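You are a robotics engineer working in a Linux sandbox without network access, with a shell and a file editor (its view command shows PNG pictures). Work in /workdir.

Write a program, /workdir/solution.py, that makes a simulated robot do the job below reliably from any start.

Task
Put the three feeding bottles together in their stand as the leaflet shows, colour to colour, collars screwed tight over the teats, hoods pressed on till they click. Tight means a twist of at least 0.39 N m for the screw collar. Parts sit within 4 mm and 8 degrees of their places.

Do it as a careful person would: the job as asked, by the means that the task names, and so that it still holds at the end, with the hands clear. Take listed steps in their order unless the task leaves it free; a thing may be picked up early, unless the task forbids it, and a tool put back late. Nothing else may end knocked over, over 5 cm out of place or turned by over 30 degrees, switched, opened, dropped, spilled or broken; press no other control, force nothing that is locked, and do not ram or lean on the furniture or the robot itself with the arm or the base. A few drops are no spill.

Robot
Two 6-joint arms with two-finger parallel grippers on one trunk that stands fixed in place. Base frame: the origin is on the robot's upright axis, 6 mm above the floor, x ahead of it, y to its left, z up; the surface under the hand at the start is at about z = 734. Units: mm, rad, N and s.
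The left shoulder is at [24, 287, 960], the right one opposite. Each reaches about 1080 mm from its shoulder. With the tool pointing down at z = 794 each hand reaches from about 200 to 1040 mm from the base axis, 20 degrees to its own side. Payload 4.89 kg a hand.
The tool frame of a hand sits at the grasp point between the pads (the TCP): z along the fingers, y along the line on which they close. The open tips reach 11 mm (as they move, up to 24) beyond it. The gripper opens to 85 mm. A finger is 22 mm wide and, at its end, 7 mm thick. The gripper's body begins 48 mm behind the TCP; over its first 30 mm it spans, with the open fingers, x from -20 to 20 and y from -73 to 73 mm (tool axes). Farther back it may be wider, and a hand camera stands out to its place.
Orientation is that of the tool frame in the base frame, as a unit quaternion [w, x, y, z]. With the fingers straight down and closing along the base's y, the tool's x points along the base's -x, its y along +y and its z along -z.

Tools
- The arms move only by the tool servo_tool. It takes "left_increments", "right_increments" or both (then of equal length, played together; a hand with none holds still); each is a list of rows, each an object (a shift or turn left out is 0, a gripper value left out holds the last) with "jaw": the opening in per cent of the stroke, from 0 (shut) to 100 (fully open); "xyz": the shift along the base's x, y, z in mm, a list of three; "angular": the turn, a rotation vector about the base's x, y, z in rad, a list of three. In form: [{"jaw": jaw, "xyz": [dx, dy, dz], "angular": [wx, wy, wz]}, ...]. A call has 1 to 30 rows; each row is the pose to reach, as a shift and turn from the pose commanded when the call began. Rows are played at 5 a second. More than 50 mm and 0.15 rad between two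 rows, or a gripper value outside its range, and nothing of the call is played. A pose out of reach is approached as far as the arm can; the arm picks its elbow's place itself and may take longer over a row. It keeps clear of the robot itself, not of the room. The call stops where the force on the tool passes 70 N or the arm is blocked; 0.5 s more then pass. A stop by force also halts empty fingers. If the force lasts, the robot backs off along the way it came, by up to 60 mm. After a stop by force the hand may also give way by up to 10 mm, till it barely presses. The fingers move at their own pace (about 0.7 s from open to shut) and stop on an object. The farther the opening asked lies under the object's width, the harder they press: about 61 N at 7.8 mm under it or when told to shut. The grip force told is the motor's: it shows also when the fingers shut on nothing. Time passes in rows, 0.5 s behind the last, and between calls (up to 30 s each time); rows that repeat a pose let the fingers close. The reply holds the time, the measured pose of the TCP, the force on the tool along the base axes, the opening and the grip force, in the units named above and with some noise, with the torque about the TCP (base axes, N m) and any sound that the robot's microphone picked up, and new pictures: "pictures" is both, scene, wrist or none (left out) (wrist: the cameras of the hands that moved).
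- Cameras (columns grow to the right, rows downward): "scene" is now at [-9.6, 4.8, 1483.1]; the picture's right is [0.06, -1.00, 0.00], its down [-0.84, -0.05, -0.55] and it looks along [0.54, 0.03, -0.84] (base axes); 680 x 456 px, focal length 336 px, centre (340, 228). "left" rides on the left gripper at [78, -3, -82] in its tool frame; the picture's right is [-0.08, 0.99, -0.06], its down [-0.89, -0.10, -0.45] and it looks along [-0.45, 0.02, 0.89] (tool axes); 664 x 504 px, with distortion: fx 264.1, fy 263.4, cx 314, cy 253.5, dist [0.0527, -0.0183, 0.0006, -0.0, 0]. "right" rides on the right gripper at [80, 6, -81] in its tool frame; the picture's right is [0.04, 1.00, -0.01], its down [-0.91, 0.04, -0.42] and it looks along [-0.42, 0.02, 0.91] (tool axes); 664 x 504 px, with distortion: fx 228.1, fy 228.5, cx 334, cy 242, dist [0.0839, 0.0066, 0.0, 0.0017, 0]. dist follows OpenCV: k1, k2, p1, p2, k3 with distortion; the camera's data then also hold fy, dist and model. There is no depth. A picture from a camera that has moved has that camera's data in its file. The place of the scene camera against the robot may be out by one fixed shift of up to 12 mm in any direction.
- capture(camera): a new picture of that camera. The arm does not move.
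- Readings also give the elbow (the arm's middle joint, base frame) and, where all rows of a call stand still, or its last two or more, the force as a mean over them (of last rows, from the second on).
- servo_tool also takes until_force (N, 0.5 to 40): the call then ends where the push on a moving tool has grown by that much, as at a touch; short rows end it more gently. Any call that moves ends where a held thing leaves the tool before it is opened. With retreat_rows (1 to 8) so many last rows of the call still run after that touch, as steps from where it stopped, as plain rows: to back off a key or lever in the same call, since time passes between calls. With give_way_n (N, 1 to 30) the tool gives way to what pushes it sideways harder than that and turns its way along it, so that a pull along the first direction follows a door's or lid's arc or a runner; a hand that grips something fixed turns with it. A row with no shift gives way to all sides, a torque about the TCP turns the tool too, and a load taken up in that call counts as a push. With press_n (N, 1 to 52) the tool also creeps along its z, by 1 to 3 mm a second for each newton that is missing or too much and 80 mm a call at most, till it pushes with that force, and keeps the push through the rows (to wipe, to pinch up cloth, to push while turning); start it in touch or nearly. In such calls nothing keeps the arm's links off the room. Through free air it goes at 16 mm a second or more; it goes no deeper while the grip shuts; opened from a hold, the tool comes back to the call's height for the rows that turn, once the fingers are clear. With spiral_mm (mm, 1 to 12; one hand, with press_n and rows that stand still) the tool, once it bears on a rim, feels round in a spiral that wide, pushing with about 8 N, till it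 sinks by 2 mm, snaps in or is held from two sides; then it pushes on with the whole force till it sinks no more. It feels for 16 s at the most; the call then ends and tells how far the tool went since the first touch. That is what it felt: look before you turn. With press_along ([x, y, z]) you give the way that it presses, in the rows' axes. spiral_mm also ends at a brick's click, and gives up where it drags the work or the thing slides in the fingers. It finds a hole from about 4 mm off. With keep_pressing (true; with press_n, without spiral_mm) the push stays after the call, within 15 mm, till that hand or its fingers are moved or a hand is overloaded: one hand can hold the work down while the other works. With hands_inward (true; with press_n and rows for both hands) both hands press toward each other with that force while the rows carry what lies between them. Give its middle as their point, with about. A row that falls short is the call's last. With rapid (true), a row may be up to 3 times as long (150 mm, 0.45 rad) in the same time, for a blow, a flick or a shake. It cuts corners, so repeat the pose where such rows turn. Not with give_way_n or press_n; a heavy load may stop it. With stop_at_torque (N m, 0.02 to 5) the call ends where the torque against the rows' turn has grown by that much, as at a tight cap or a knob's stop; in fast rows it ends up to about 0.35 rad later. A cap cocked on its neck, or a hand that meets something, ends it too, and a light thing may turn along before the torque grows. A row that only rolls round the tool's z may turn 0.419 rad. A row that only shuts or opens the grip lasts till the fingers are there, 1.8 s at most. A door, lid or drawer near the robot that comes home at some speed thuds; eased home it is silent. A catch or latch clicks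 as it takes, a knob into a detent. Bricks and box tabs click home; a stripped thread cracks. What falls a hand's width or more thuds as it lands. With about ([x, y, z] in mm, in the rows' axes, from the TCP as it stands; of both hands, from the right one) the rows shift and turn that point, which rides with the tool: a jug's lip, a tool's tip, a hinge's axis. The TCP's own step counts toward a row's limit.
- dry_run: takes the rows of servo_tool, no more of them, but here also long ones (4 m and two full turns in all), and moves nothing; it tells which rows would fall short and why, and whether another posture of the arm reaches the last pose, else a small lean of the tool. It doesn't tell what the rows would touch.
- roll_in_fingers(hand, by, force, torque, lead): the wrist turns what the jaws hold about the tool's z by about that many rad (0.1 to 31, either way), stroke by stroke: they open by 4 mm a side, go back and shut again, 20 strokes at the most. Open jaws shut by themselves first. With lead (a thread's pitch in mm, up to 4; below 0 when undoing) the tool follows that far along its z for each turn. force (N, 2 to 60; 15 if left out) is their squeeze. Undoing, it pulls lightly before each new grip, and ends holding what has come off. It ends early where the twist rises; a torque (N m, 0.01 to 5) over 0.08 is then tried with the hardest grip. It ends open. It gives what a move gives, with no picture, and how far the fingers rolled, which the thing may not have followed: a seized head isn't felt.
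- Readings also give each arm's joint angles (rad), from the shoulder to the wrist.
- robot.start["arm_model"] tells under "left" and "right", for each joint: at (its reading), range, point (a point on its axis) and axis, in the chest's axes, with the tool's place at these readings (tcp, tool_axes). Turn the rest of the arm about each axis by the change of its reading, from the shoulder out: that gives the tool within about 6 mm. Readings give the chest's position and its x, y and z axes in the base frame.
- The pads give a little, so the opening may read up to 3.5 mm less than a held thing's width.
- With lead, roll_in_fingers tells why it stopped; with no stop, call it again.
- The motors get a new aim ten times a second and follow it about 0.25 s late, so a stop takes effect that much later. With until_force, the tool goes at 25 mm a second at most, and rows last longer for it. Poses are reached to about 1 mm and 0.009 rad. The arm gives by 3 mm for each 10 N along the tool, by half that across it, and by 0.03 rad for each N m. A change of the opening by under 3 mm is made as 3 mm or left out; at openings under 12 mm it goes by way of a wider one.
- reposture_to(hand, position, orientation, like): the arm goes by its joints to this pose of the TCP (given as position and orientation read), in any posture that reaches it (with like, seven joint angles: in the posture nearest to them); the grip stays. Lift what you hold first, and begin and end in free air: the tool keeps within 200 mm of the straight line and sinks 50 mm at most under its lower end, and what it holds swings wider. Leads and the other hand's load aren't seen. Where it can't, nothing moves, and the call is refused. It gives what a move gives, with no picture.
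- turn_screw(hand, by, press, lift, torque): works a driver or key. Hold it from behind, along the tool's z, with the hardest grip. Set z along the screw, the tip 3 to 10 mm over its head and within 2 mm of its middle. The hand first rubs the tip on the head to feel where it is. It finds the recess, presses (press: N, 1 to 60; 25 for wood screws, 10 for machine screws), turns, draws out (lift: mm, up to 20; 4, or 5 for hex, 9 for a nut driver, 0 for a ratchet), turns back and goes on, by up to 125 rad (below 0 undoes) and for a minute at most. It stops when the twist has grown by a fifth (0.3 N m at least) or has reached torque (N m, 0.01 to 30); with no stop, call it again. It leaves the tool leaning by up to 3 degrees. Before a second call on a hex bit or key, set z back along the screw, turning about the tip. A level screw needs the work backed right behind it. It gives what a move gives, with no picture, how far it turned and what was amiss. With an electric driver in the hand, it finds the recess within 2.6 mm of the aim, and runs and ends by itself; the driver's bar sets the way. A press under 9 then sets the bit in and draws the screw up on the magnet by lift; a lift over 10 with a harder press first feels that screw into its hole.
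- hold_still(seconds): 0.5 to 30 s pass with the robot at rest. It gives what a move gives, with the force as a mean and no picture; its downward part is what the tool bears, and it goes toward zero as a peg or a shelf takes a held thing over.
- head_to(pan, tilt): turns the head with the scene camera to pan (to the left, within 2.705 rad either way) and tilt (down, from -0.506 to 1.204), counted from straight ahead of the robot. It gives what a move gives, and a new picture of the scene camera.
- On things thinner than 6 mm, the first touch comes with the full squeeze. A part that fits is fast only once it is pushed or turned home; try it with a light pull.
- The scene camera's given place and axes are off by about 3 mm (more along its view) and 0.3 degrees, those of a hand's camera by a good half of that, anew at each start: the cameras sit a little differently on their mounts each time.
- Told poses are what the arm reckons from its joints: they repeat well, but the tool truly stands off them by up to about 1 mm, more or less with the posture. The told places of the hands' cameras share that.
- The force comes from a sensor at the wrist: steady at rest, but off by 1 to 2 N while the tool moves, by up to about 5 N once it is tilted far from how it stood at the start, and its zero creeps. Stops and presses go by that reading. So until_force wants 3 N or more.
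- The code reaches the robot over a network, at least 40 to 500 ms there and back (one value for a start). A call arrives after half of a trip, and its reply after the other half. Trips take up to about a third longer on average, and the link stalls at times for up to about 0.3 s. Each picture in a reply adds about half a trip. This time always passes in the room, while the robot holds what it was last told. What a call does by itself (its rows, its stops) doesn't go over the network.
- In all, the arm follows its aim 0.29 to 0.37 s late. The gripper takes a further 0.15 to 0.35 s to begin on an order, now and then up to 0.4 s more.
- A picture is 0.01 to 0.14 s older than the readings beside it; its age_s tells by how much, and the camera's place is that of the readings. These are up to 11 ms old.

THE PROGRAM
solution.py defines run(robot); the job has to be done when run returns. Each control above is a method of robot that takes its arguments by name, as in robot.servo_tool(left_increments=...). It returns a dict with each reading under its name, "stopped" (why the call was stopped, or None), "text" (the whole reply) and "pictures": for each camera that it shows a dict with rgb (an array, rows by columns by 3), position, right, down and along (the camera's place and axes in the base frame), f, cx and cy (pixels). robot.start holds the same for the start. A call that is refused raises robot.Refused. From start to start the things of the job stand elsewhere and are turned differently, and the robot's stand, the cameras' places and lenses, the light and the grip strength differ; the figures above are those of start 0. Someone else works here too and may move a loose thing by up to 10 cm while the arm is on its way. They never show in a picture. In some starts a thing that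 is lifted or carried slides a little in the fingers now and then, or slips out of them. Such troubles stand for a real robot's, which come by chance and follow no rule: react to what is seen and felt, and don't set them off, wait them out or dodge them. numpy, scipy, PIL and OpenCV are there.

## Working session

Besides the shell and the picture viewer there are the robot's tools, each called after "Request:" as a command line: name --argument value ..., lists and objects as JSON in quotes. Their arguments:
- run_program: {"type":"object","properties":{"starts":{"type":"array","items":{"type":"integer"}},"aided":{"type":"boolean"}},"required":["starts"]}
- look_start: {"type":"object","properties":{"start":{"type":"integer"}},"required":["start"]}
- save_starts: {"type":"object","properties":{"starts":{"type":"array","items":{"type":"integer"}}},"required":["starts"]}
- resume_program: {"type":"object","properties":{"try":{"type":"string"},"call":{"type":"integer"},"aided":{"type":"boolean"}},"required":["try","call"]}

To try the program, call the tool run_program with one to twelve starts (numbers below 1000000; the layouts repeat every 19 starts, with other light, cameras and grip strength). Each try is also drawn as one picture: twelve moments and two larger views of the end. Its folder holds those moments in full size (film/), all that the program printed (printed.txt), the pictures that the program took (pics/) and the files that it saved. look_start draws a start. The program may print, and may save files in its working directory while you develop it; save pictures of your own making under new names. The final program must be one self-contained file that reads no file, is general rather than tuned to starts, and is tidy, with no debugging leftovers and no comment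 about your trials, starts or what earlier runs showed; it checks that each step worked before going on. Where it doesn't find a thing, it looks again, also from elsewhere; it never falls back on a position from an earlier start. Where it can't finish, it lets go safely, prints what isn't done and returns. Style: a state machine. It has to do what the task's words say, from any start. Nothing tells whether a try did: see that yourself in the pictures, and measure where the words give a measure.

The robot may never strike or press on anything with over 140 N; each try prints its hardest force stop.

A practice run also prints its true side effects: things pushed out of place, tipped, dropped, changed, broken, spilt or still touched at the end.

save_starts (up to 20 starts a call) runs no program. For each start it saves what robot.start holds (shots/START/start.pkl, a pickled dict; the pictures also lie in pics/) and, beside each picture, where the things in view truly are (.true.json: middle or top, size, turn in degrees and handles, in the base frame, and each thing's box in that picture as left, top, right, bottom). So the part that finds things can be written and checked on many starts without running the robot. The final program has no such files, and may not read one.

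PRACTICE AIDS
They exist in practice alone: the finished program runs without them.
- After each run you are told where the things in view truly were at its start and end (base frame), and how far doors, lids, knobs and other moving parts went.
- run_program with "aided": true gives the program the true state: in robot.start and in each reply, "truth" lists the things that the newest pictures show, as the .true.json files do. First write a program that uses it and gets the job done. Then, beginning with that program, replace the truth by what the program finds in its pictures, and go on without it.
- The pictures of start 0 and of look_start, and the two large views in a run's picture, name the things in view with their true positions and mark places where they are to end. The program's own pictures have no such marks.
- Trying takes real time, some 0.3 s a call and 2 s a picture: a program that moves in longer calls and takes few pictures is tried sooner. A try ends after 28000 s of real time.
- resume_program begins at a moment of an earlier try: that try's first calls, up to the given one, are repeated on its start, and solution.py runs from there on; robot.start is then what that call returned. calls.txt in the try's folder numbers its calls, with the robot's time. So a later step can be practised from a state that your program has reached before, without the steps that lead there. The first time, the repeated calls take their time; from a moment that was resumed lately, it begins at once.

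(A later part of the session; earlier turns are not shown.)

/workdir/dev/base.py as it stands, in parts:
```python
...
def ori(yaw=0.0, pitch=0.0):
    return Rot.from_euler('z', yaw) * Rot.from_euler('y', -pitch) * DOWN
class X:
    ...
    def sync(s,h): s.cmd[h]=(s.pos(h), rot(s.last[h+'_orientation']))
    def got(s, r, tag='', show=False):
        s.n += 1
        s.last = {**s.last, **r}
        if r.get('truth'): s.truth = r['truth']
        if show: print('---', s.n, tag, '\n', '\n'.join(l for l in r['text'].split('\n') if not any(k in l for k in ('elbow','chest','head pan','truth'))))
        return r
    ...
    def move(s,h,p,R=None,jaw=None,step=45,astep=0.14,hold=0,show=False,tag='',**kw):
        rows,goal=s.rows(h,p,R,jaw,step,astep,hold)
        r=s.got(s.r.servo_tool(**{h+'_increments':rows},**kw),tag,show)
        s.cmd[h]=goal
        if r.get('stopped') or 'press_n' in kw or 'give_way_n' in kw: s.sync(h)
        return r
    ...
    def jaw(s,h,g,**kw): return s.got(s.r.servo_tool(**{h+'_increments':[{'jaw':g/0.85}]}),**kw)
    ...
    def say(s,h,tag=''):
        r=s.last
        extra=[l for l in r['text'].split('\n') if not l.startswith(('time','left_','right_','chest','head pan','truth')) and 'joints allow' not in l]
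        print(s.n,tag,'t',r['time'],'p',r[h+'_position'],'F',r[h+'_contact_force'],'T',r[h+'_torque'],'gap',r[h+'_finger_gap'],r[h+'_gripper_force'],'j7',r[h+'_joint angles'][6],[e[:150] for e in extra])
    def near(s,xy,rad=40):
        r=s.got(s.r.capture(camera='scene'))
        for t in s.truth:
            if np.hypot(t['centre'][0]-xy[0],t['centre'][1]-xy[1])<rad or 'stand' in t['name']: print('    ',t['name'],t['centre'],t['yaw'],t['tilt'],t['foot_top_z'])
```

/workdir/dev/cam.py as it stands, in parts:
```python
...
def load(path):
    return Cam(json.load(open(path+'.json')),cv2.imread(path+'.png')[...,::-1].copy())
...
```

Request:
resume_program --try "004_start0" --call 95 --aided true

```text
start 0: the program ran to its end; ended at 224 s after 42 calls; force stops 0; side effects: wr bottle blue is still touched; wr collar blue is still touched; picture: runs/005_start0/film.png
truly, at the start (base frame, mm): bottle stand middle [534.0, 12.0, 748.0], turned 172.0 degrees; feeding bottle middle [672.0, 296.0, 782.0], turned -142.0 degrees; latex teat middle [550.0, 357.0, 757.0], turned -112.0 degrees; feeding bottle middle [339.0, 105.0, 782.0], turned 34.0 degrees; latex teat middle [301.0, -246.0, 757.0], turned 156.0 degrees; feeding bottle middle [439.0, 453.0, 782.0], turned -79.0 degrees; latex teat middle [424.0, 200.0, 757.0], turned -118.0 degrees; screw collar middle [291.0, -327.0, 745.0], turned -127.0 degrees; teat hood middle [617.0, 125.0, 757.0], turned -6.0 degrees; screw collar middle [552.0, -280.0, 745.0], turned 87.0 degrees; teat hood middle [414.0, -285.0, 757.0], turned -34.0 degrees; screw collar middle [580.0, -211.0, 745.0], turned 10.0 degrees; teat hood middle [408.0, -178.0, 757.0], turned 141.0 degrees; bottle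 leaflet middle [840.0, 25.0, 866.0], turned -105.0 degrees
truly, at the end (base frame, mm): bottle stand middle [535.0, 10.0, 748.0], turned 172.0 degrees; latex teat middle [550.0, 357.0, 757.0], turned -112.0 degrees; feeding bottle middle [535.0, 2.0, 789.0], turned 51.0 degrees; latex teat middle [301.0, -246.0, 757.0], turned 156.0 degrees; feeding bottle middle [439.0, 453.0, 782.0], turned -79.0 degrees; latex teat middle [537.0, 2.0, 854.0], turned -104.0 degrees; screw collar middle [291.0, -327.0, 745.0], turned -127.0 degrees; teat hood middle [617.0, 125.0, 757.0], turned -6.0 degrees; screw collar middle [537.0, 2.0, 837.0], turned -164.0 degrees; teat hood middle [414.0, -285.0, 757.0], turned -34.0 degrees; screw collar middle [580.0, -211.0, 745.0], turned 10.0 degrees; teat hood middle [408.0, -178.0, 757.0], turned 141.0 degrees; bottle leaflet middle [840.0, 25.0, 866.0], turned -105.0 degrees
e stand [535.0, 11.0, 748.0] 172.0 0 [734.0, 762.0]
     feeding bottle [534.0, 4.0, 789.0] 50.0 2 [740.0, 838.0]
     latex teat [535.0, 6.0, 854.0] -104.0 2 [830.0, 879.0]
     screw collar [535.0, 5.0, 837.0] -164.0 2 [824.0, 850.0]
37 turn t 218.8 p [534.1, 3.2, 841.7] F [-9.7, 14.3, 1.0] T [-0.02, -0.1, 1.7] gap 54.4 60.6 j7 3.018 ['right hand out of reach, approached as far as the arm can: row 2 (row 2: joint 6 at its end (1 is at the shoulder); short by 3.0 mm and 0.07 rad)']
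37     t 218.8 p [534.9, 8.2, 793.0] F [10.4, -12.3, 2.4] T [0.97, 0.57, -1.42] gap 53.2 59.6 j7 -1.731 ['right hand out of reach, approached as far as the arm can: row 2 (row 2: joint 6 at its end (1 is at the shoulder); short by 3.0 mm and 0.07 rad)']
     bottle stand [535.0, 10.0, 748.0] 172.0 0 [734.0, 762.0]
     feeding bottle [534.0, 4.0, 789.0] 51.0 2 [739.0, 839.0]
     latex teat [536.0, 5.0, 854.0] -104.0 2 [830.0, 879.0]
     screw collar [536.0, 4.0, 837.0] -164.0 2 [824.0, 850.0]
39 turn t 220.9 p [535.0, 2.5, 841.5] F [-12.4, 17.5, 2.8] T [0.01, -0.36, 1.75] gap 54.4 60.1 j7 3.018 ['right hand out of reach, approached as far as the arm can: row 2 (row 2: joint 6 at its end (1 is at the shoulder); short by 2.0 mm and 0.087 rad)']
39     t 220.9 p [535.7, 8.1, 793.2] F [12.5, -13.5, 0.0] T [1.01, 0.88, -1.43] gap 53.2 60.0 j7 -1.724 ['right hand out of reach, approached as far as the arm can: row 2 (row 2: joint 6 at its end (1 is at the shoulder); short by 2.0 mm and 0.087 rad)']
     bottle stand [535.0, 10.0, 748.0] 172.0 0 [734.0, 762.0]
     feeding bottle [535.0, 3.0, 789.0] 50.0 2 [739.0, 839.0]
     latex teat [537.0, 4.0, 854.0] -104.0 2 [830.0, 879.0]
     screw collar [537.0, 3.0, 837.0] -164.0 2 [824.0, 850.0]
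41 turn t 222.9 p [535.4, 1.0, 841.7] F [-14.5, 20.6, 2.4] T [0.14, -0.25, 1.71] gap 54.4 59.9 j7 3.018 ['right hand out of reach, approached as far as the arm can: row 2 (row 2: joint 6 at its end (1 is at the shoulder); short by 2.0 mm and 0.087 rad)']
41     t 222.9 p [535.8, 7.4, 793.0] F [15.0, -16.7, 1.0] T [1.09, 0.88, -1.35] gap 53.2 60.5 j7 -1.717 ['right hand out of reach, approached as far as the arm can: row 2 (row 2: joint 6 at its end (1 is at the shoulder); short by 2.0 mm and 0.087 rad)']
     bottle stand [535.0, 10.0, 748.0] 172.0 0 [734.0, 762.0]
     feeding bottle [535.0, 2.0, 789.0] 51.0 2 [739.0, 839.0]
     latex teat [537.0, 2.0, 854.0] -104.0 2 [830.0, 879.0]
     screw collar [537.0, 2.0, 837.0] -164.0 2 [824.0, 850.0]
```

```bash
cd /workdir; D=$(ls -d runs/* | tail -1); echo $D; grep -v -e 'stand' -e 'latex' $D/printed.txt | cut -c1-260 | head -60
```

```text
runs/005_start0
2 up t 166.3 p [533.3, 7.2, 929.3] F [0.3, -0.6, -0.3] T [0.1, 0.04, -0.02] gap 65.3 0.1 j7 1.449 []
3 pre t 170.4 p [544.9, 86.1, 925.9] F [-1.4, 2.7, 2.1] T [0.14, -0.05, 0.22] gap 60.0 0.1 j7 -1.957 []
4 pre t 172.2 p [545.1, 86.2, 826.1] F [-1.3, 2.5, 2.4] T [0.19, -0.06, 0.22] gap 75.1 0.1 j7 -1.96 []
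5 at t 174.7 p [534.8, 14.6, 792.2] F [-1.0, 2.8, 2.2] T [0.15, -0.03, 0.2] gap 75.1 0.1 j7 -1.646 []
[0.105, 0.752, 0.0, 2.047, 2.73, 0.436, -1.646] [534.60906932  14.4799013  792.38094609]
6 grip t 177.7 p [534.9, 14.8, 792.4] F [-1.0, 2.8, 2.4] T [0.16, -0.04, 0.21] gap 53.2 60.6 j7 -1.646 []
     feeding bottle [534.0, 7.0, 788.0] 111.0 0 [740.0, 836.0]
     screw collar [534.0, 7.0, 837.0] -98.0 0 [825.0, 848.0]
8 down t 180.5 p [532.9, 7.4, 841.2] F [-0.1, -0.3, 0.0] T [0.05, -0.02, 0.02] gap 65.3 0.1 j7 1.452 []
9 grip t 183.3 p [533.4, 7.8, 841.6] F [-0.2, 0.6, 2.7] T [-0.19, -0.08, -0.09] gap 54.4 59.9 j7 1.452 []
     feeding bottle [534.0, 7.0, 788.0] 111.0 0 [740.0, 836.0]
     screw collar [534.0, 7.0, 836.0] -98.0 0 [825.0, 848.0]
11 turn t 186.1 p [532.4, 7.4, 841.4] F [-2.7, -1.5, 3.2] T [-0.03, 0.1, 1.37] gap 54.4 60.6 j7 1.552 []
11     t 186.1 p [533.5, 13.0, 792.2] F [1.9, 3.9, 2.3] T [0.27, 0.09, -1.12] gap 52.9 59.1 j7 -1.747 []
     feeding bottle [532.0, 7.0, 788.0] 105.0 0 [740.0, 836.0]
     screw collar [533.0, 7.0, 836.0] -104.0 0 [825.0, 848.0]
13 turn t 188.8 p [532.9, 7.1, 841.3] F [-1.8, -3.3, 2.6] T [0.16, 0.18, 1.6] gap 54.7 60.8 j7 1.702 []
13     t 188.8 p [533.1, 12.9, 792.3] F [1.2, 4.4, 2.6] T [0.08, -0.02, -1.39] gap 53.2 59.2 j7 -1.759 []
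     feeding bottle [532.0, 7.0, 788.0] 103.0 1 [740.0, 837.0]
     screw collar [532.0, 8.0, 837.0] -106.0 1 [825.0, 849.0]
15 turn t 191.4 p [532.9, 6.9, 841.3] F [0.2, -0.7, 0.5] T [0.12, 0.0, 0.89] gap 53.6 56.9 j7 1.869 []
15     t 191.4 p [533.3, 13.3, 792.3] F [-0.9, 3.0, 3.5] T [0.12, -0.03, -0.69] gap 53.2 59.4 j7 -1.714 []
     feeding bottle [533.0, 8.0, 788.0] 104.0 0 [740.0, 837.0]
     screw collar [533.0, 8.0, 837.0] -105.0 0 [825.0, 849.0]
17 turn t 194.0 p [533.5, 6.9, 843.1] F [-0.6, -1.8, 2.5] T [-0.04, -0.21, 2.01] gap 53.6 55.2 j7 1.981 []
17     t 194.0 p [534.9, 11.8, 793.9] F [-0.4, 4.3, -1.2] T [0.12, 0.22, -1.78] gap 53.2 59.5 j7 -1.782 []
     feeding bottle [534.0, 7.0, 790.0] 101.0 2 [741.0, 839.0]
     screw collar [533.0, 8.0, 838.0] -108.0 2 [825.0, 851.0]
19 turn t 196.6 p [533.1, 9.2, 841.9] F [-1.0, 4.0, 2.4] T [0.26, 0.02, 1.61] gap 53.6 56.7 j7 2.149 []
19     t 196.6 p [533.0, 10.7, 793.5] F [-0.8, -2.7, 2.2] T [0.23, -0.1, -1.4] gap 54.1 60.6 j7 -1.742 []
     feeding bottle [533.0, 8.0, 789.0] 93.0 3 [739.0, 838.0]
     screw collar [533.0, 10.0, 837.0] -117.0 3 [824.0, 850.0]
21 turn t 199.3 p [532.8, 7.5, 841.7] F [-0.1, 2.2, 2.6] T [0.31, 0.1, 1.13] gap 53.6 56.8 j7 2.309 []
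21     t 199.3 p [533.5, 12.8, 793.3] F [-2.1, 1.2, 5.0] T [0.16, -0.04, -0.86] gap 53.2 60.4 j7 -1.721 []
     feeding bottle [532.0, 7.0, 789.0] 84.0 2 [739.0, 838.0]
     screw collar [533.0, 9.0, 837.0] -126.0 2 [824.0, 850.0]
23 turn t 201.9 p [533.4, 8.1, 841.9] F [-0.9, 2.1, 1.9] T [0.08, -0.24, 1.91] gap 53.6 57.0 j7 2.438 []
23     t 201.9 p [534.3, 12.1, 793.4] F [1.8, 0.2, 3.1] T [0.39, 0.13, -1.68] gap 53.2 58.4 j7 -1.768 []
     feeding bottle [533.0, 7.0, 789.0] 77.0 3 [739.0, 839.0]
     screw collar [534.0, 9.0, 837.0] -134.0 3 [824.0, 851.0]
25 turn t 204.7 p [532.6, 7.1, 841.7] F [-2.1, -1.5, 2.8] T [0.28, -0.22, 1.52] gap 53.6 57.2 j7 2.601 []
25     t 204.7 p [533.7, 13.2, 793.2] F [2.2, 3.6, 4.2] T [0.1, 0.23, -1.29] gap 54.1 60.6 j7 -1.749 []
     feeding bottle [532.0, 6.0, 789.0] 69.0 3 [739.0, 839.0]
     screw collar [533.0, 8.0, 837.0] -143.0 3 [824.0, 851.0]
27 turn t 207.3 p [532.9, 7.5, 841.7] F [-2.7, 0.4, 3.7] T [-0.05, -0.02, 1.06] gap 53.6 56.7 j7 2.772 []
27     t 207.3 p [533.9, 13.6, 793.1] F [0.9, 1.7, 5.0] T [0.37, 0.08, -0.79] gap 53.6 60.9 j7 -1.716 []
     feeding bottle [533.0, 6.0, 789.0] 60.0 3 [739.0, 839.0]
     screw collar [534.0, 9.0, 837.0] -152.0 3 [824.0, 851.0]
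29 turn t 209.9 p [532.5, 7.7, 841.5] F [-1.8, 3.0, 2.9] T [0.03, -0.41, 1.71] gap 53.6 57.4 j7 2.901 []
29     t 209.9 p [533.5, 12.2, 793.1] F [2.7, -0.5, 5.9] T [0.49, 0.23, -1.43] gap 52.9 58.4 j7 -1.749 []
     feeding bottle [532.0, 7.0, 789.0] 54.0 3 [739.0, 838.0]
     screw collar [534.0, 9.0, 837.0] -160.0 3 [824.0, 851.0]
31 turn t 212.6 p [534.7, 6.6, 843.1] F [-1.1, 4.3, 4.6] T [-0.53, -0.48, 2.18] gap 54.1 58.2 j7 3.002 []
31     t 212.6 p [536.7, 10.3, 794.5] F [0.5, -1.7, -3.1] T [0.88, 0.58, -1.94] gap 53.2 59.9 j7 -1.773 []
     feeding bottle [535.0, 5.0, 790.0] 50.0 2 [740.0, 840.0]
     screw collar [536.0, 7.0, 838.0] -164.0 2 [825.0, 851.0]
33 turn t 214.6 p [534.0, 5.8, 842.3] F [-4.3, 8.4, 2.2] T [-0.29, -0.57, 1.92] gap 54.1 58.8 j7 3.009 ['right hand out of reach, approached as far as the arm can: row 2 (row 2: joint 6 at its end (1 is at the shoulder); short by 2.0 mm and 0.087 rad)']
33     t 214.6 p [535.5, 10.0, 793.6] F [2.8, -4.8, -0.5] T [0.95, 0.67, -1.66] gap 53.2 60.2 j7 -1.752 ['right hand out of reach, approached as far as the arm can: row 2 (row 2: joint 6 at its end (1 is at the shoulder); short by 2.0 mm and 0.087 rad)']
     feeding bottle [534.0, 5.0, 789.0] 50.0 2 [740.0, 839.0]
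     screw collar [535.0, 6.0, 838.0] -164.0 2 [825.0, 851.0]
```

```bash
cd /workdir; 
cat dev/base.py > solution.py; cat >> solution.py <<'E'
def run(robot):
    x=X(robot); L='left'; R='right'
    W=np.array([533.6,7.3]); Z=734
    def rel():
        x.got(robot.capture(camera='scene'))
        d={t['name']:t for t in x.truth if np.hypot(t['centre'][0]-W[0],t['centre'][1]-W[1])<20}
        return (d['screw collar']['yaw']-d['feeding bottle']['yaw'])%360
    def turn(a,**k):
        x.move(R,x.cmd[R][0],Rot.from_euler('z',a)*x.cmd[R][1],astep=0.02,hold=2,**k)
        r=x.last
        print(a,r['right_joint angles'][6],r['right_torque'][2],r['left_torque'][2],r['stopped'],[k for k in r if 'sound' in k or 'heard' in k],rel())
    for k in range(4): turn(-0.02)
    for k in range(14): turn(0.02)
    for k in range(6): turn(0.2)
    turn(-0.5,stop_at_torque=0.5);turn(-0.5,stop_at_torque=0.5);turn(-0.5,stop_at_torque=0.5)
    print(x.last['text'][-300:])
    turn(0)
    x.jaw(R,65); x.jaw(L,75)
    ax=x.cmd[L][1].apply([0,0,1])
    x.rel(L,-80*ax); x.rel(L,[0,100,200])
    x.rel(R,[0,0,100]); x.sync(R)
    x.move(R,[414,-285,Z+200],ori(0,0),jaw=75)
    x.move(R,[414,-285,Z+28],hold=1); x.jaw(R,0); x.say(R,'grip')
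    x.move(R,[414,-285,Z+200]); x.move(R,[*W,Z+200],hold=2,pictures='wrist')
    x.move(R,[*W,Z+160],hold=2,pictures='wrist')
    x.move(R,[*W,Z+120],step=3,until_force=5,pictures='wrist'); x.say(R,'touch'); x.near(W)
    for k in range(12):
        x.rel(R,[0,0,-1.5],hold=1); x.say(R,'push')
        if x.last['right_contact_force'][2]>55: break
    x.near(W)
    x.jaw(R,70); x.rel(R,[0,0,60],pictures='both'); x.near(W)
E
```

```text
(no output)
```

Request:
resume_program --try "005_start0" --call 105 --aided true

```text
start 0: the program ran to its end; ended at 316 s after 85 calls; force stops 0; side effects: none; picture: runs/006_start0/film.png
truly, at the start (base frame, mm): bottle stand middle [534.0, 12.0, 748.0], turned 172.0 degrees; feeding bottle middle [672.0, 296.0, 782.0], turned -142.0 degrees; latex teat middle [550.0, 357.0, 757.0], turned -112.0 degrees; feeding bottle middle [339.0, 105.0, 782.0], turned 34.0 degrees; latex teat middle [301.0, -246.0, 757.0], turned 156.0 degrees; feeding bottle middle [439.0, 453.0, 782.0], turned -79.0 degrees; latex teat middle [424.0, 200.0, 757.0], turned -118.0 degrees; screw collar middle [291.0, -327.0, 745.0], turned -127.0 degrees; teat hood middle [617.0, 125.0, 757.0], turned -6.0 degrees; screw collar middle [552.0, -280.0, 745.0], turned 87.0 degrees; teat hood middle [414.0, -285.0, 757.0], turned -34.0 degrees; screw collar middle [580.0, -211.0, 745.0], turned 10.0 degrees; teat hood middle [408.0, -178.0, 757.0], turned 141.0 degrees; bottle leaflet middle [840.0, 25.0, 866.0], turned -105.0 degrees
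truly, at the end (base frame, mm): bottle stand middle [533.0, 12.0, 748.0], turned 172.0 degrees; feeding bottle middle [672.0, 296.0, 782.0], turned -142.0 degrees; latex teat middle [550.0, 357.0, 757.0], turned -112.0 degrees; feeding bottle middle [535.0, 8.0, 788.0], turned 107.0 degrees; latex teat middle [301.0, -246.0, 757.0], turned 156.0 degrees; feeding bottle middle [439.0, 453.0, 782.0], turned -79.0 degrees; latex teat middle [535.0, 8.0, 854.0], turned -42.0 degrees; screw collar middle [291.0, -327.0, 745.0], turned -127.0 degrees; teat hood middle [617.0, 125.0, 757.0], turned -6.0 degrees; screw collar middle [535.0, 8.0, 837.0], turned -70.0 degrees; teat hood middle [535.0, 8.0, 866.0], turned -33.0 degrees; screw collar middle [580.0, -211.0, 745.0], turned 10.0 degrees; teat hood middle [408.0, -178.0, 757.0], turned 141.0 degrees; bottle leaflet middle [840.0, 25.0, 866.0], turned -105.0 degrees
.3] T [0.12, 0.03, 0.0] gap 53.6 59.6 j7 -0.003 []
68 touch t 293.1 p [533.3, 7.4, 872.6] F [-0.2, -0.4, 0.6] T [0.11, 0.06, -0.01] gap 53.6 59.8 j7 0.517 ["stopped in row 10 (right hand): the force on the tool changed by as much as was asked; the commanded pose now lies on the row's line, as far along as "]
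     bottle stand [533.0, 12.0, 748.0] 172.0 0 [734.0, 762.0]
     feeding bottle [533.0, 8.0, 788.0] 106.0 0 [740.0, 837.0]
     latex teat [533.0, 7.0, 854.0] -43.0 0 [830.0, 878.0]
     screw collar [534.0, 8.0, 837.0] -71.0 0 [825.0, 849.0]
     teat hood [534.0, 7.0, 867.0] -34.0 0 [844.0, 891.0]
70 push t 295.4 p [533.3, 7.7, 872.2] F [-0.5, -0.2, 4.0] T [0.1, 0.11, -0.01] gap 53.6 59.9 j7 0.517 []
71 push t 296.9 p [533.3, 8.0, 871.9] F [-0.4, -0.7, 4.7] T [0.09, 0.1, -0.01] gap 53.6 59.5 j7 0.517 []
72 push t 298.3 p [533.7, 7.8, 871.8] F [-1.4, -1.0, 8.9] T [0.11, 0.1, 0.0] gap 53.6 60.3 j7 0.517 []
73 push t 299.7 p [533.8, 8.0, 871.5] F [-1.4, -1.0, 10.8] T [0.05, 0.15, 0.01] gap 53.6 59.4 j7 0.517 []
74 push t 301.1 p [533.5, 8.0, 870.9] F [-1.2, 0.2, 12.4] T [0.1, 0.03, 0.0] gap 53.6 60.1 j7 0.517 ['heard: snap']
75 push t 302.4 p [533.9, 7.9, 870.9] F [-2.1, -0.5, 16.9] T [0.09, 0.24, -0.01] gap 53.6 60.5 j7 0.515 []
76 push t 303.9 p [533.9, 8.0, 870.9] F [-1.9, -0.6, 20.9] T [0.06, 0.17, 0.0] gap 53.6 60.1 j7 0.517 []
77 push t 305.2 p [534.0, 8.0, 870.8] F [-1.8, -0.4, 19.9] T [0.12, -0.04, -0.01] gap 53.6 60.1 j7 0.517 []
78 push t 306.6 p [534.2, 8.2, 870.8] F [-3.6, -1.3, 26.8] T [0.01, 0.04, -0.01] gap 53.6 60.0 j7 0.517 []
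79 push t 308.1 p [534.5, 8.3, 870.8] F [-3.7, -2.1, 29.1] T [0.04, 0.08, -0.01] gap 53.6 60.4 j7 0.517 []
80 push t 309.5 p [534.7, 8.1, 870.3] F [-3.2, -2.4, 30.9] T [0.06, 0.1, -0.04] gap 53.6 60.2 j7 0.518 []
81 push t 311.0 p [534.9, 8.3, 868.4] F [-1.6, -1.9, 31.2] T [0.06, 0.01, -0.06] gap 53.6 59.4 j7 0.52 []
     bottle stand [533.0, 12.0, 748.0] 172.0 0 [734.0, 762.0]
     feeding bottle [535.0, 8.0, 788.0] 106.0 0 [740.0, 836.0]
     latex teat [535.0, 8.0, 854.0] -42.0 0 [830.0, 877.0]
     screw collar [535.0, 8.0, 837.0] -70.0 0 [825.0, 848.0]
     teat hood [536.0, 8.0, 866.0] -33.0 0 [842.0, 889.0]
     bottle stand [533.0, 12.0, 748.0] 172.0 0 [734.0, 762.0]
     feeding bottle [535.0, 8.0, 788.0] 107.0 0 [740.0, 836.0]
     latex teat [535.0, 8.0, 854.0] -42.0 0 [830.0, 877.0]
     screw collar [535.0, 8.0, 837.0] -70.0 0 [825.0, 848.0]
     teat hood [535.0, 8.0, 866.0] -33.0 0 [843.0, 889.0]
```

```bash
cd /workdir; D=$(ls -d runs/* | tail -1); echo $D; grep -v -e 'stand' -e 'latex' $D/printed.txt | cut -c1-260 | head -40
```

```text
runs/006_start0
-0.02 1.459 0.3 -0.06 None [] 152.0
-0.02 1.468 0.58 -0.38 None [] 151.0
-0.02 1.48 0.84 -0.64 None [] 151.0
-0.02 1.494 1.05 -0.86 None [] 152.0
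0.02 1.492 0.7 -0.5 None [] 151.0
0.02 1.48 0.24 -0.04 None [] 151.0
0.02 1.47 -0.02 0.24 None [] 151.0
0.02 1.461 -0.35 0.59 None [] 151.0
0.02 1.45 -0.6 0.81 None [] 151.0
0.02 1.438 -1.01 1.22 None [] 152.0
0.02 1.424 -1.05 1.26 None [] 152.0
0.02 1.395 -0.93 1.13 None [] 152.0
0.02 1.374 -0.9 1.11 None [] 152.0
0.02 1.356 -0.83 1.03 None [] 153.0
0.02 1.344 -1.13 1.3 None [] 153.0
0.02 1.326 -1.31 1.47 None [] 153.0
0.02 1.307 -1.35 1.54 None [] 153.0
0.02 1.292 -1.32 1.5 None [] 154.0
0.2 1.107 -1.79 1.91 None [] 161.0
0.2 0.897 -1.53 1.69 None [] 173.0
0.2 0.688 -1.18 1.34 None [] 184.0
0.2 0.449 0.04 0.13 None [] 199.0
0.2 0.244 -0.02 0.22 None [] 212.0
0.2 0.044 0.0 0.21 None [] 224.0
-0.5 0.545 0.08 0.09 None [] 196.0
-0.5 0.799 0.12 0.07 stopped in row 15 (right hand): the torque grew by the amount asked; the commanded pose is now the measured one [] 184.0
-0.5 0.824 -0.15 0.41 stopped in row 4 (right hand): the torque grew by the amount asked; the commanded pose is now the measured one [] 184.0
taken
0 0.822 -0.16 0.39 None [] 184.0
64 grip t 283.4 p [413.1, -285.2, 761.9] F [0.3, -1.0, -0.3] T [0.12, 0.03, 0.0] gap 53.6 59.6 j7 -0.003 []
68 touch t 293.1 p [533.3, 7.4, 872.6] F [-0.2, -0.4, 0.6] T [0.11, 0.06, -0.01] gap 53.6 59.8 j7 0.517 ["stopped in row 10 (right hand): the force on the tool changed by as much as was asked; the commanded pose now lies on the row's line, as far along as "]
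     feeding bottle [533.0, 8.0, 788.0] 106.0 0 [740.0, 837.0]
     screw collar [534.0, 8.0, 837.0] -71.0 0 [825.0, 849.0]
     teat hood [534.0, 7.0, 867.0] -34.0 0 [844.0, 891.0]
70 push t 295.4 p [533.3, 7.7, 872.2] F [-0.5, -0.2, 4.0] T [0.1, 0.11, -0.01] gap 53.6 59.9 j7 0.517 []
71 push t 296.9 p [533.3, 8.0, 871.9] F [-0.4, -0.7, 4.7] T [0.09, 0.1, -0.01] gap 53.6 59.5 j7 0.517 []
72 push t 298.3 p [533.7, 7.8, 871.8] F [-1.4, -1.0, 8.9] T [0.11, 0.1, 0.0] gap 53.6 60.3 j7 0.517 []
73 push t 299.7 p [533.8, 8.0, 871.5] F [-1.4, -1.0, 10.8] T [0.05, 0.15, 0.01] gap 53.6 59.4 j7 0.517 []
74 push t 301.1 p [533.5, 8.0, 870.9] F [-1.2, 0.2, 12.4] T [0.1, 0.03, 0.0] gap 53.6 60.1 j7 0.517 ['heard: snap']
75 push t 302.4 p [533.9, 7.9, 870.9] F [-2.1, -0.5, 16.9] T [0.09, 0.24, -0.01] gap 53.6 60.5 j7 0.515 []
```

```bash
cd /workdir; 
cat dev/base.py > solution.py; cat >> solution.py <<'E'
def run(robot):
    x=X(robot); L='left'; R='right'
    W=np.array([533.6,7.3]); Z=734
    def rel():
        x.got(robot.capture(camera='scene'))
        d={t['name']:t for t in x.truth if np.hypot(t['centre'][0]-W[0],t['centre'][1]-W[1])<20}
        return (d['screw collar']['yaw']-d['feeding bottle']['yaw'])%360
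    def turn(a,look=False,**k):
        x.move(R,x.cmd[R][0],Rot.from_euler('z',a)*x.cmd[R][1],astep=0.02,hold=2,**k)
        r=x.last
        print(a,r['right_joint angles'][6],r['right_torque'][2],r['left_torque'][2],bool(r['stopped']),rel() if look else '')
        return r['right_torque'][2]
    turn(0,True)
    for k in range(6): turn(0.02)
    turn(0.2,True)
    for k in range(40):
        if turn(-0.015)>0.42: break
    turn(0,True)
    for k in range(14): turn(0.015)
    turn(0.1,True)
    turn(0.1,True)
E
```

```text
(no output)
```

Request:
resume_program --try "005_start0" --call 105 --aided true

```text
start 0: the program ran to its end; ended at 244 s after 38 calls; force stops 0; side effects: wr bottle blue is still touched; wr collar blue is still touched; picture: runs/007_start0/film.png
truly, at the start (base frame, mm): bottle stand middle [534.0, 12.0, 748.0], turned 172.0 degrees; feeding bottle middle [672.0, 296.0, 782.0], turned -142.0 degrees; latex teat middle [550.0, 357.0, 757.0], turned -112.0 degrees; feeding bottle middle [339.0, 105.0, 782.0], turned 34.0 degrees; latex teat middle [301.0, -246.0, 757.0], turned 156.0 degrees; feeding bottle middle [439.0, 453.0, 782.0], turned -79.0 degrees; latex teat middle [424.0, 200.0, 757.0], turned -118.0 degrees; screw collar middle [291.0, -327.0, 745.0], turned -127.0 degrees; teat hood middle [617.0, 125.0, 757.0], turned -6.0 degrees; screw collar middle [552.0, -280.0, 745.0], turned 87.0 degrees; teat hood middle [414.0, -285.0, 757.0], turned -34.0 degrees; screw collar middle [580.0, -211.0, 745.0], turned 10.0 degrees; teat hood middle [408.0, -178.0, 757.0], turned 141.0 degrees; bottle leaflet middle [840.0, 25.0, 866.0], turned -105.0 degrees
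truly, at the end (base frame, mm): bottle stand middle [533.0, 12.0, 748.0], turned 172.0 degrees; feeding bottle middle [533.0, 8.0, 788.0], turned 113.0 degrees; latex teat middle [301.0, -246.0, 757.0], turned 156.0 degrees; feeding bottle middle [439.0, 453.0, 782.0], turned -79.0 degrees; latex teat middle [532.0, 7.0, 854.0], turned -35.0 degrees; screw collar middle [291.0, -327.0, 745.0], turned -127.0 degrees; screw collar middle [533.0, 8.0, 837.0], turned -74.0 degrees; teat hood middle [414.0, -285.0, 757.0], turned -34.0 degrees; screw collar middle [580.0, -211.0, 745.0], turned 10.0 degrees; teat hood middle [408.0, -178.0, 757.0], turned 141.0 degrees; bottle leaflet middle [840.0, 25.0, 866.0], turned -105.0 degrees
0 1.452 -0.15 0.4 False 151.0
0.02 1.44 -0.32 0.48 False 
0.02 1.428 -0.74 0.95 False 
0.02 1.422 -0.9 1.07 False 
0.02 1.401 -1.12 1.31 False 
0.02 1.374 -0.83 1.02 False 
0.02 1.354 -0.83 0.99 False 
0.2 1.182 -1.73 1.93 False 157.0
-0.015 1.182 -1.15 1.35 False 
-0.015 1.187 -0.88 1.05 False 
-0.015 1.19 -0.73 0.96 False 
-0.015 1.199 -0.43 0.62 False 
-0.015 1.206 -0.42 0.59 False 
-0.015 1.211 0.04 0.17 False 
-0.015 1.222 0.26 -0.11 False 
-0.015 1.229 0.46 -0.28 False 
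0 1.23 0.68 -0.51 False 157.0
0.015 1.223 0.22 -0.01 False 
0.015 1.216 0.26 -0.11 False 
0.015 1.211 -0.26 0.47 False 
0.015 1.201 -0.6 0.76 False 
0.015 1.196 -0.6 0.77 False 
0.015 1.185 -0.95 1.08 False 
0.015 1.175 -0.93 1.02 False 
0.015 1.166 -1.01 1.15 False 
0.015 1.157 -1.36 1.49 False 
0.015 1.143 -1.67 1.77 False 
0.015 1.136 -1.62 1.75 False 
0.015 1.121 -1.73 1.83 False 
0.015 1.108 -1.76 1.89 False 
0.015 1.093 -1.73 1.88 False 
0.1 0.988 -1.5 1.64 False 167.0
0.1 0.883 -1.39 1.51 False 173.0
```

```bash
cd /workdir; sed -n 75,82p runs/004_start0/calls.txt
cat dev/base.py > solution.py; cat >> solution.py <<'E'
def run(robot):
    x=X(robot); L='left'; R='right'
    W=np.array([533.6,7.3]); Z=734
    x.jaw(R,65); x.rel(R,[0,0,30]); x.sync(R)
    x.move(R,[*W,Z+200],Rot.from_euler('z',2.0)*x.cmd[R][1],astep=0.14)
    x.move(R,[*W,Z+200],Rot.from_euler('z',1.0)*x.cmd[R][1],astep=0.14); x.say(R,'up')
    Rh=ori(np.radians(-98),np.radians(70)); ax=Rh.apply([0,0,1]); P=np.array([*W,Z+52])-8*ax
    x.move(L,P-80*ax+[0,0,100],Rh)
    x.move(L,P-80*ax,Rh,jaw=75,hold=1)
    x.move(L,P,Rh,step=20,hold=1); x.say(L,'at')
    x.jaw(L,0); x.say(L,'grip')
    x.move(R,[*W,Z+112],step=20,hold=1); x.say(R,'down')
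    x.jaw(R,0); x.say(R,'grip')
    def rel():
        x.got(robot.capture(camera='right'))
        d={t['name']:t for t in x.truth if np.hypot(t['centre'][0]-W[0],t['centre'][1]-W[1])<20}
        try: return (d['screw collar']['yaw']-d['feeding bottle']['yaw'])%360, (d['latex teat']['yaw']-d['feeding bottle']['yaw'])%360,d['screw collar']['foot_top_z']
        except KeyError: return None
    def turn(a,look=True,**k):
        x.move(R,x.cmd[R][0]+[0,0,a*3/6.28],Rot.from_euler('z',a)*x.cmd[R][1],astep=0.02,hold=0,**k)
        r=x.last
        print(a,r['right_joint angles'][6],r['right_position'][2],r['right_contact_force'][2],r['right_torque'][2],r['left_torque'][2],bool(r['stopped']),rel() if look else '')
        return r['right_torque'][2]
    turn(0)
    for k in range(50):
        if turn(-0.08)>0.6: break
    print(x.last['text'][-200:])
E
```

```text
75 132.8 s capture
76 134.9 s servo_tool
77 135.3 s capture
78 137.3 s servo_tool
79 137.7 s capture
80 139.7 s servo_tool
81 140.1 s capture
82 142.3 s servo_tool
```

Request:
resume_program --try "004_start0" --call 77 --aided true

```text
start 0: the program ran to its end; ended at 222 s after 60 calls; force stops 0; side effects: wr bottle blue is still touched; wr collar blue is still touched; picture: runs/008_start0/film.png
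truly, at the start (base frame, mm): bottle stand middle [534.0, 12.0, 748.0], turned 172.0 degrees; feeding bottle middle [672.0, 296.0, 782.0], turned -142.0 degrees; latex teat middle [550.0, 357.0, 757.0], turned -112.0 degrees; feeding bottle middle [339.0, 105.0, 782.0], turned 34.0 degrees; latex teat middle [301.0, -246.0, 757.0], turned 156.0 degrees; feeding bottle middle [439.0, 453.0, 782.0], turned -79.0 degrees; latex teat middle [424.0, 200.0, 757.0], turned -118.0 degrees; screw collar middle [291.0, -327.0, 745.0], turned -127.0 degrees; teat hood middle [617.0, 125.0, 757.0], turned -6.0 degrees; screw collar middle [552.0, -280.0, 745.0], turned 87.0 degrees; teat hood middle [414.0, -285.0, 757.0], turned -34.0 degrees; screw collar middle [580.0, -211.0, 745.0], turned 10.0 degrees; teat hood middle [408.0, -178.0, 757.0], turned 141.0 degrees; bottle leaflet middle [840.0, 25.0, 866.0], turned -105.0 degrees
truly, at the end (base frame, mm): bottle stand middle [534.0, 12.0, 748.0], turned 172.0 degrees; feeding bottle middle [672.0, 296.0, 782.0], turned -142.0 degrees; latex teat middle [550.0, 357.0, 757.0], turned -112.0 degrees; feeding bottle middle [533.0, 6.0, 789.0], turned 3.0 degrees; latex teat middle [301.0, -246.0, 757.0], turned 156.0 degrees; feeding bottle middle [439.0, 453.0, 782.0], turned -79.0 degrees; latex teat middle [533.0, 8.0, 854.0], turned -149.0 degrees; screw collar middle [291.0, -327.0, 745.0], turned -127.0 degrees; teat hood middle [617.0, 125.0, 757.0], turned -6.0 degrees; screw collar middle [534.0, 7.0, 837.0], turned -167.0 degrees; teat hood middle [414.0, -285.0, 757.0], turned -34.0 degrees; screw collar middle [580.0, -211.0, 745.0], turned 10.0 degrees; teat hood middle [408.0, -178.0, 757.0], turned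 141.0 degrees; bottle leaflet middle [840.0, 25.0, 866.0], turned -105.0 degrees
4 up t 145.2 p [533.9, 8.1, 933.9] F [-0.3, -1.0, -0.8] T [0.14, -0.04, 0.0] gap 64.8 0.1 j7 -2.475 []
7 at t 153.2 p [534.7, 15.4, 788.4] F [-1.4, 3.2, 2.4] T [0.18, -0.05, 0.26] gap 75.1 0.0 j7 -1.709 []
8 grip t 155.7 p [534.7, 14.9, 788.6] F [-1.7, 2.9, 2.5] T [0.23, -0.04, 0.25] gap 52.9 59.7 j7 -1.714 []
9 down t 157.9 p [533.6, 8.2, 845.8] F [-0.1, -0.8, 0.4] T [0.13, 0.0, 0.01] gap 64.8 0.0 j7 -2.473 []
10 grip t 160.3 p [533.7, 7.7, 846.1] F [0.1, -3.2, 2.1] T [-0.18, 0.1, 0.02] gap 53.6 59.8 j7 -2.473 []
0 -2.473 846.1 2.2 0.01 0.23 False (295.0, 208.0, [826.0, 849.0])
-0.08 -2.396 846.1 2.7 0.04 0.17 False (292.0, 209.0, [826.0, 849.0])
-0.08 -2.316 846.0 1.6 0.03 0.22 False (287.0, 209.0, [826.0, 849.0])
-0.08 -2.236 846.0 4.7 -0.05 0.29 False (282.0, 209.0, [825.0, 849.0])
-0.08 -2.154 846.1 0.5 0.04 0.15 False (278.0, 208.0, [825.0, 849.0])
-0.08 -2.077 846.0 0.4 -0.04 0.27 False (273.0, 208.0, [825.0, 849.0])
-0.08 -1.997 846.0 0.3 0.04 0.17 False (269.0, 208.0, [825.0, 849.0])
-0.08 -1.913 846.0 0.4 -0.04 0.27 False (264.0, 208.0, [825.0, 849.0])
-0.08 -1.838 845.9 -0.4 0.02 0.23 False (261.0, 209.0, [825.0, 849.0])
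-0.08 -1.754 845.9 0.9 -0.03 0.28 False (256.0, 209.0, [825.0, 849.0])
-0.08 -1.676 845.9 1.0 -0.04 0.23 False (251.0, 209.0, [825.0, 849.0])
-0.08 -1.597 845.8 1.3 -0.03 0.29 False (247.0, 209.0, [825.0, 849.0])
-0.08 -1.517 845.9 0.0 0.0 0.25 False (242.0, 209.0, [825.0, 849.0])
-0.08 -1.442 845.8 0.5 -0.02 0.22 False (238.0, 209.0, [825.0, 849.0])
-0.08 -1.361 845.8 1.2 -0.02 0.26 False (233.0, 209.0, [825.0, 849.0])
-0.08 -1.276 845.9 0.2 0.03 0.19 False (228.0, 209.0, [825.0, 849.0])
-0.08 -1.203 845.9 1.5 -0.04 0.24 False (224.0, 209.0, [825.0, 849.0])
-0.08 -1.121 845.9 -0.6 0.05 0.14 False (219.0, 209.0, [825.0, 849.0])
-0.08 -1.042 845.8 -0.3 0.05 0.18 False (214.0, 209.0, [825.0, 849.0])
-0.08 -0.96 845.8 1.5 -0.04 0.28 False (210.0, 209.0, [825.0, 849.0])
-0.08 -0.878 845.8 1.5 -0.02 0.24 False (205.0, 209.0, [825.0, 849.0])
-0.08 -0.798 845.7 0.2 0.12 0.1 False (200.0, 208.0, [825.0, 849.0])
-0.08 -0.719 845.8 -0.1 0.34 -0.1 False (196.0, 208.0, [825.0, 849.0])
-0.08 -0.649 845.7 -0.3 0.55 -0.32 False (193.0, 208.0, [825.0, 849.0])
-0.08 -0.583 845.9 0.8 0.86 -0.62 False (190.0, 208.0, [825.0, 849.0])
taken
```

```bash
cd /workdir; tail -1 runs/008_start0/calls.txt
cat dev/base.py > solution.py; cat >> solution.py <<'E'
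def run(robot):
    x=X(robot); L='left'; R='right'
    W=np.array([533.6,7.3]); Z=734
    def rel():
        x.got(robot.capture(camera='right'))
        d={t['name']:t for t in x.truth if np.hypot(t['centre'][0]-W[0],t['centre'][1]-W[1])<20}
        try: return (d['screw collar']['yaw']-d['feeding bottle']['yaw'])%360, (d['latex teat']['yaw']-d['feeding bottle']['yaw'])%360,d['screw collar']['foot_top_z']
        except KeyError: return None
    def turn(a,look=True,**k):
        r=x.move(R,x.cmd[R][0]+[0,0,a*3/6.28],Rot.from_euler('z',a)*x.cmd[R][1],astep=0.02,hold=0,**k)
        print(a,r['right_joint angles'][6],r['right_position'][2],r['right_contact_force'][2],r['right_torque'][2],r['left_torque'][2],r['stopped'],r.get('heard'),'heard' in r['text'],rel() if look else '')
        return r['right_torque'][2]
    for k in range(9): turn(-0.08)
    x.jaw(R,65); x.jaw(L,75); x.rel(R,[0,0,100])
    print(robot.dry_run(left_increments=[{'xyz':[0,80,30]}]))
    print(robot.dry_run(left_increments=[{'xyz':[0,80,30]},{'xyz':[0,0,100]},{'xyz':[900,80,30]}]))
    print(robot.dry_run(right_increments=[{'xyz':[-500,0,100]}]))
    print({k:v for k,v in robot.capture(camera='left').items() if k not in ('pictures','truth')})
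E
```

```text
137 221.2 s capture
```

Request:
resume_program --try "008_start0" --call 137 --aided true

```text
start 0: the program ran to its end; ended at 251 s after 25 calls; force stops 0; side effects: none; picture: runs/009_start0/film.png
truly, at the start (base frame, mm): bottle stand middle [534.0, 12.0, 748.0], turned 172.0 degrees; feeding bottle middle [672.0, 296.0, 782.0], turned -142.0 degrees; latex teat middle [550.0, 357.0, 757.0], turned -112.0 degrees; feeding bottle middle [339.0, 105.0, 782.0], turned 34.0 degrees; latex teat middle [301.0, -246.0, 757.0], turned 156.0 degrees; feeding bottle middle [439.0, 453.0, 782.0], turned -79.0 degrees; latex teat middle [424.0, 200.0, 757.0], turned -118.0 degrees; screw collar middle [291.0, -327.0, 745.0], turned -127.0 degrees; teat hood middle [617.0, 125.0, 757.0], turned -6.0 degrees; screw collar middle [552.0, -280.0, 745.0], turned 87.0 degrees; teat hood middle [414.0, -285.0, 757.0], turned -34.0 degrees; screw collar middle [580.0, -211.0, 745.0], turned 10.0 degrees; teat hood middle [408.0, -178.0, 757.0], turned 141.0 degrees; bottle leaflet middle [840.0, 25.0, 866.0], turned -105.0 degrees
truly, at the end (base frame, mm): bottle stand middle [536.0, 14.0, 748.0], turned 172.0 degrees; feeding bottle middle [672.0, 296.0, 782.0], turned -142.0 degrees; latex teat middle [550.0, 357.0, 757.0], turned -112.0 degrees; feeding bottle middle [534.0, 12.0, 788.0], turned -10.0 degrees; latex teat middle [301.0, -246.0, 757.0], turned 156.0 degrees; feeding bottle middle [439.0, 453.0, 782.0], turned -79.0 degrees; latex teat middle [534.0, 12.0, 854.0], turned -165.0 degrees; screw collar middle [291.0, -327.0, 745.0], turned -127.0 degrees; teat hood middle [617.0, 125.0, 757.0], turned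 -6.0 degrees; screw collar middle [534.0, 12.0, 837.0], turned 156.0 degrees; teat hood middle [414.0, -285.0, 757.0], turned -34.0 degrees; screw collar middle [580.0, -211.0, 745.0], turned 10.0 degrees; teat hood middle [408.0, -178.0, 757.0], turned 141.0 degrees; bottle leaflet middle [840.0, 25.0, 866.0], turned -105.0 degrees
aw': 10.0, 'tilt': 0, 'foot_top_z': [734.0, 757.0]}, {'name': 'teat hood', 'centre': [408.0, -178.0, 757.0], 'size': [54.0, 52.0, 47.0], 'yaw': 141.0, 'tilt': 0, 'foot_top_z': [734.0, 780.0]}, {'name': 'bottle leaflet', 'centre': [840.0, 25.0, 866.0], 'size': [419.0, 192.0, 265.0], 'yaw': -105.0, 'tilt': 0, 'foot_top_z': [734.0, 999.0]}], 'pictures': {}}
{'stopped': None, 'text': 'every row is in reach', 'every row is in reach': '', 'truth': [{'name': 'bottle stand', 'centre': [536.0, 14.0, 748.0], 'size': [284.0, 93.0, 28.0], 'yaw': 172.0, 'tilt': 0, 'foot_top_z': [734.0, 762.0]}, {'name': 'feeding bottle', 'centre': [672.0, 296.0, 782.0], 'size': [55.0, 53.0, 96.0], 'yaw': -142.0, 'tilt': 0, 'foot_top_z': [734.0, 830.0]}, {'name': 'latex teat', 'centre': [550.0, 357.0, 757.0], 'size': [41.0, 40.0, 47.0], 'yaw': -112.0, 'tilt': 0, 'foot_top_z': [734.0, 781.0]}, {'name': 'feeding bottle', 'centre': [534.0, 12.0, 788.0], 'size': [55.0, 53.0, 96.0], 'yaw': -10.0, 'tilt': 0, 'foot_top_z': [740.0, 836.0]}, {'name': 'latex teat', 'centre': [301.0, -246.0, 757.0], 'size': [41.0, 40.0, 47.0], 'yaw': 156.0, 'tilt': 0, 'foot_top_z': [734.0, 781.0]}, {'name': 'feeding bottle', 'centre': [439.0, 453.0, 782.0], 'size': [55.0, 53.0, 96.0], 'yaw': -79.0, 'tilt': 0, 'foot_top_z': [734.0, 830.0]}, {'name': 'latex teat', 'centre': [534.0, 12.0, 854.0], 'size': [41.0, 40.0, 47.0], 'yaw': -165.0, 'tilt': 0, 'foot_top_z': [830.0, 877.0]}, {'name': 'screw collar',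 'centre': [291.0, -327.0, 745.0], 'size': [55.0, 53.0, 23.0], 'yaw': -127.0, 'tilt': 0, 'foot_top_z': [734.0, 757.0]}, {'name': 'teat hood', 'centre': [617.0, 125.0, 757.0], 'size': [54.0, 52.0, 47.0], 'yaw': -6.0, 'tilt': 0, 'foot_top_z': [734.0, 780.0]}, {'name': 'screw collar', 'centre': [534.0, 12.0, 837.0], 'size': [55.0, 53.0, 23.0], 'yaw': 156.0, 'tilt': 0, 'foot_top_z': [825.0, 848.0]}, {'name': 'teat hood', 'centre': [414.0, -285.0, 757.0], 'size': [54.0, 52.0, 47.0], 'yaw': -34.0, 'tilt': 0, 'foot_top_z': [734.0, 780.0]}, {'name': 'screw collar', 'centre': [580.0, -211.0, 745.0], 'size': [55.0, 53.0, 23.0], 'yaw': 10.0, 'tilt': 0, 'foot_top_z': [734.0, 757.0]}, {'name': 'teat hood', 'centre': [408.0, -178.0, 757.0], 'size': [54.0, 52.0, 47.0], 'yaw': 141.0, 'tilt': 0, 'foot_top_z': [734.0, 780.0]}, {'name': 'bottle leaflet', 'centre': [840.0, 25.0, 866.0], 'size': [419.0, 192.0, 265.0], 'yaw': -105.0, 'tilt': 0, 'foot_top_z': [734.0, 999.0]}], 'pictures': {}}
{'stopped': None, 'text': 'taken', 'taken': ''}
```

Request:
save_starts --starts '[19,38,1007,21,40]'

```text
shots/19: start.pkl, pics/000_scene.true.json, pics/000_right.true.json, pics/000_left.true.json
shots/38: start.pkl, pics/000_scene.true.json, pics/000_right.true.json, pics/000_left.true.json
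shots/1007: start.pkl, pics/000_scene.true.json, pics/000_right.true.json, pics/000_left.true.json
shots/21: start.pkl, pics/000_scene.true.json, pics/000_right.true.json, pics/000_left.true.json
shots/40: start.pkl, pics/000_scene.true.json, pics/000_right.true.json, pics/000_left.true.json
```

```bash
cd /workdir; python3 -c "
import json,pickle
for s in (0,19,38,1007,2,21,40):
    t=json.load(open(f'shots/{s}/pics/000_scene.true.json'))['things']; d=pickle.load(open(f'shots/{s}/start.pkl','rb'))
    print(s,[(x['centre'],x['size'][0]) for x in t[:3]],d['left_position'],d['pictures']['left']['f'],d['chest position'])
"
```

```text
0 [([534.0, 12.0, 748.0], 284.0), ([672.0, 296.0, 782.0], 55.0), ([550.0, 357.0, 757.0], 41.0)] [540.2, 149.6, 1087.5] 264.1 [0.0, 0.0, 960.3]
19 [([534.0, 12.0, 748.0], 284.0), ([672.0, 296.0, 782.0], 55.0), ([550.0, 357.0, 757.0], 41.0)] [560.9, 193.0, 1008.1] 221.7 [-0.0, 0.0, 960.0]
38 [([534.0, 12.0, 748.0], 284.0), ([672.0, 296.0, 782.0], 55.0), ([550.0, 357.0, 757.0], 41.0)] [516.3, 217.5, 1043.7] 249.0 [0.1, 0.1, 959.8]
1007 [([534.0, 12.0, 748.0], 284.0), ([672.0, 296.0, 782.0], 55.0), ([550.0, 357.0, 757.0], 41.0)] [536.5, 159.7, 1073.2] 248.5 [-0.2, -0.0, 960.2]
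2 [([762.0, -148.0, 749.0], 264.0), ([855.0, 15.0, 781.0], 51.0), ([617.0, 53.0, 758.0], 38.0)] [628.1, 240.8, 1072.8] 258.1 [0.0, -0.1, 959.9]
21 [([762.0, -148.0, 749.0], 264.0), ([855.0, 15.0, 781.0], 51.0), ([617.0, 53.0, 758.0], 38.0)] [669.8, 312.0, 1052.2] 226.0 [0.2, 0.0, 959.8]
40 [([762.0, -149.0, 749.0], 264.0), ([855.0, 15.0, 781.0], 51.0), ([617.0, 53.0, 758.0], 38.0)] [576.2, 165.6, 1066.1] 240.9 [0.1, -0.2, 960.0]
```

```bash
cd /workdir; cut -c1-420 runs/009_start0/printed.txt | sed "s/'truth.*//"
```

```text
-0.08 -0.52 846.6 1.3 1.6 -1.36 None None False (188.0, 208.0, [825.0, 850.0])
-0.08 -0.438 845.9 2.0 1.55 -1.32 None None False (185.0, 208.0, [824.0, 850.0])
-0.08 -0.363 846.1 1.5 1.66 -1.47 None None False (181.0, 207.0, [824.0, 850.0])
-0.08 -0.278 847.0 2.1 1.63 -1.4 None None False (176.0, 206.0, [825.0, 850.0])
-0.08 -0.206 847.2 3.4 1.74 -1.47 None None False (173.0, 207.0, [825.0, 850.0])
-0.08 -0.129 847.1 4.8 1.84 -1.6 None None False (169.0, 206.0, [825.0, 851.0])
-0.08 -0.049 848.2 3.9 1.84 -1.6 None None False (166.0, 205.0, [826.0, 852.0])
-0.08 0.038 845.7 0.7 1.48 -1.23 None None False (165.0, 205.0, [825.0, 849.0])
-0.08 0.126 845.6 -0.5 1.27 -1.03 None None False (165.0, 205.0, [825.0, 849.0])
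{'stopped': None, 'text': 'every row is in reach', 'every row is in reach': '', 
{'stopped': None, 'text': 'left hand would fall short: row 3 (row 3: joint 3 at its end (1 is at the shoulder); short by 499.0 mm and 0.0 rad; no clear posture reaches the last pose from here)', 'left hand would fall short': 'row 3 (row 3: joint 3 at its end (1 is at the shoulder); short by 499.0 mm and 0.0 rad; no clear posture reaches the last pose from here)', 
{'stopped': None, 'text': 'every row is in reach', 'every row is in reach': '', 
{'stopped': None, 'text': 'taken', 'taken': ''}
```

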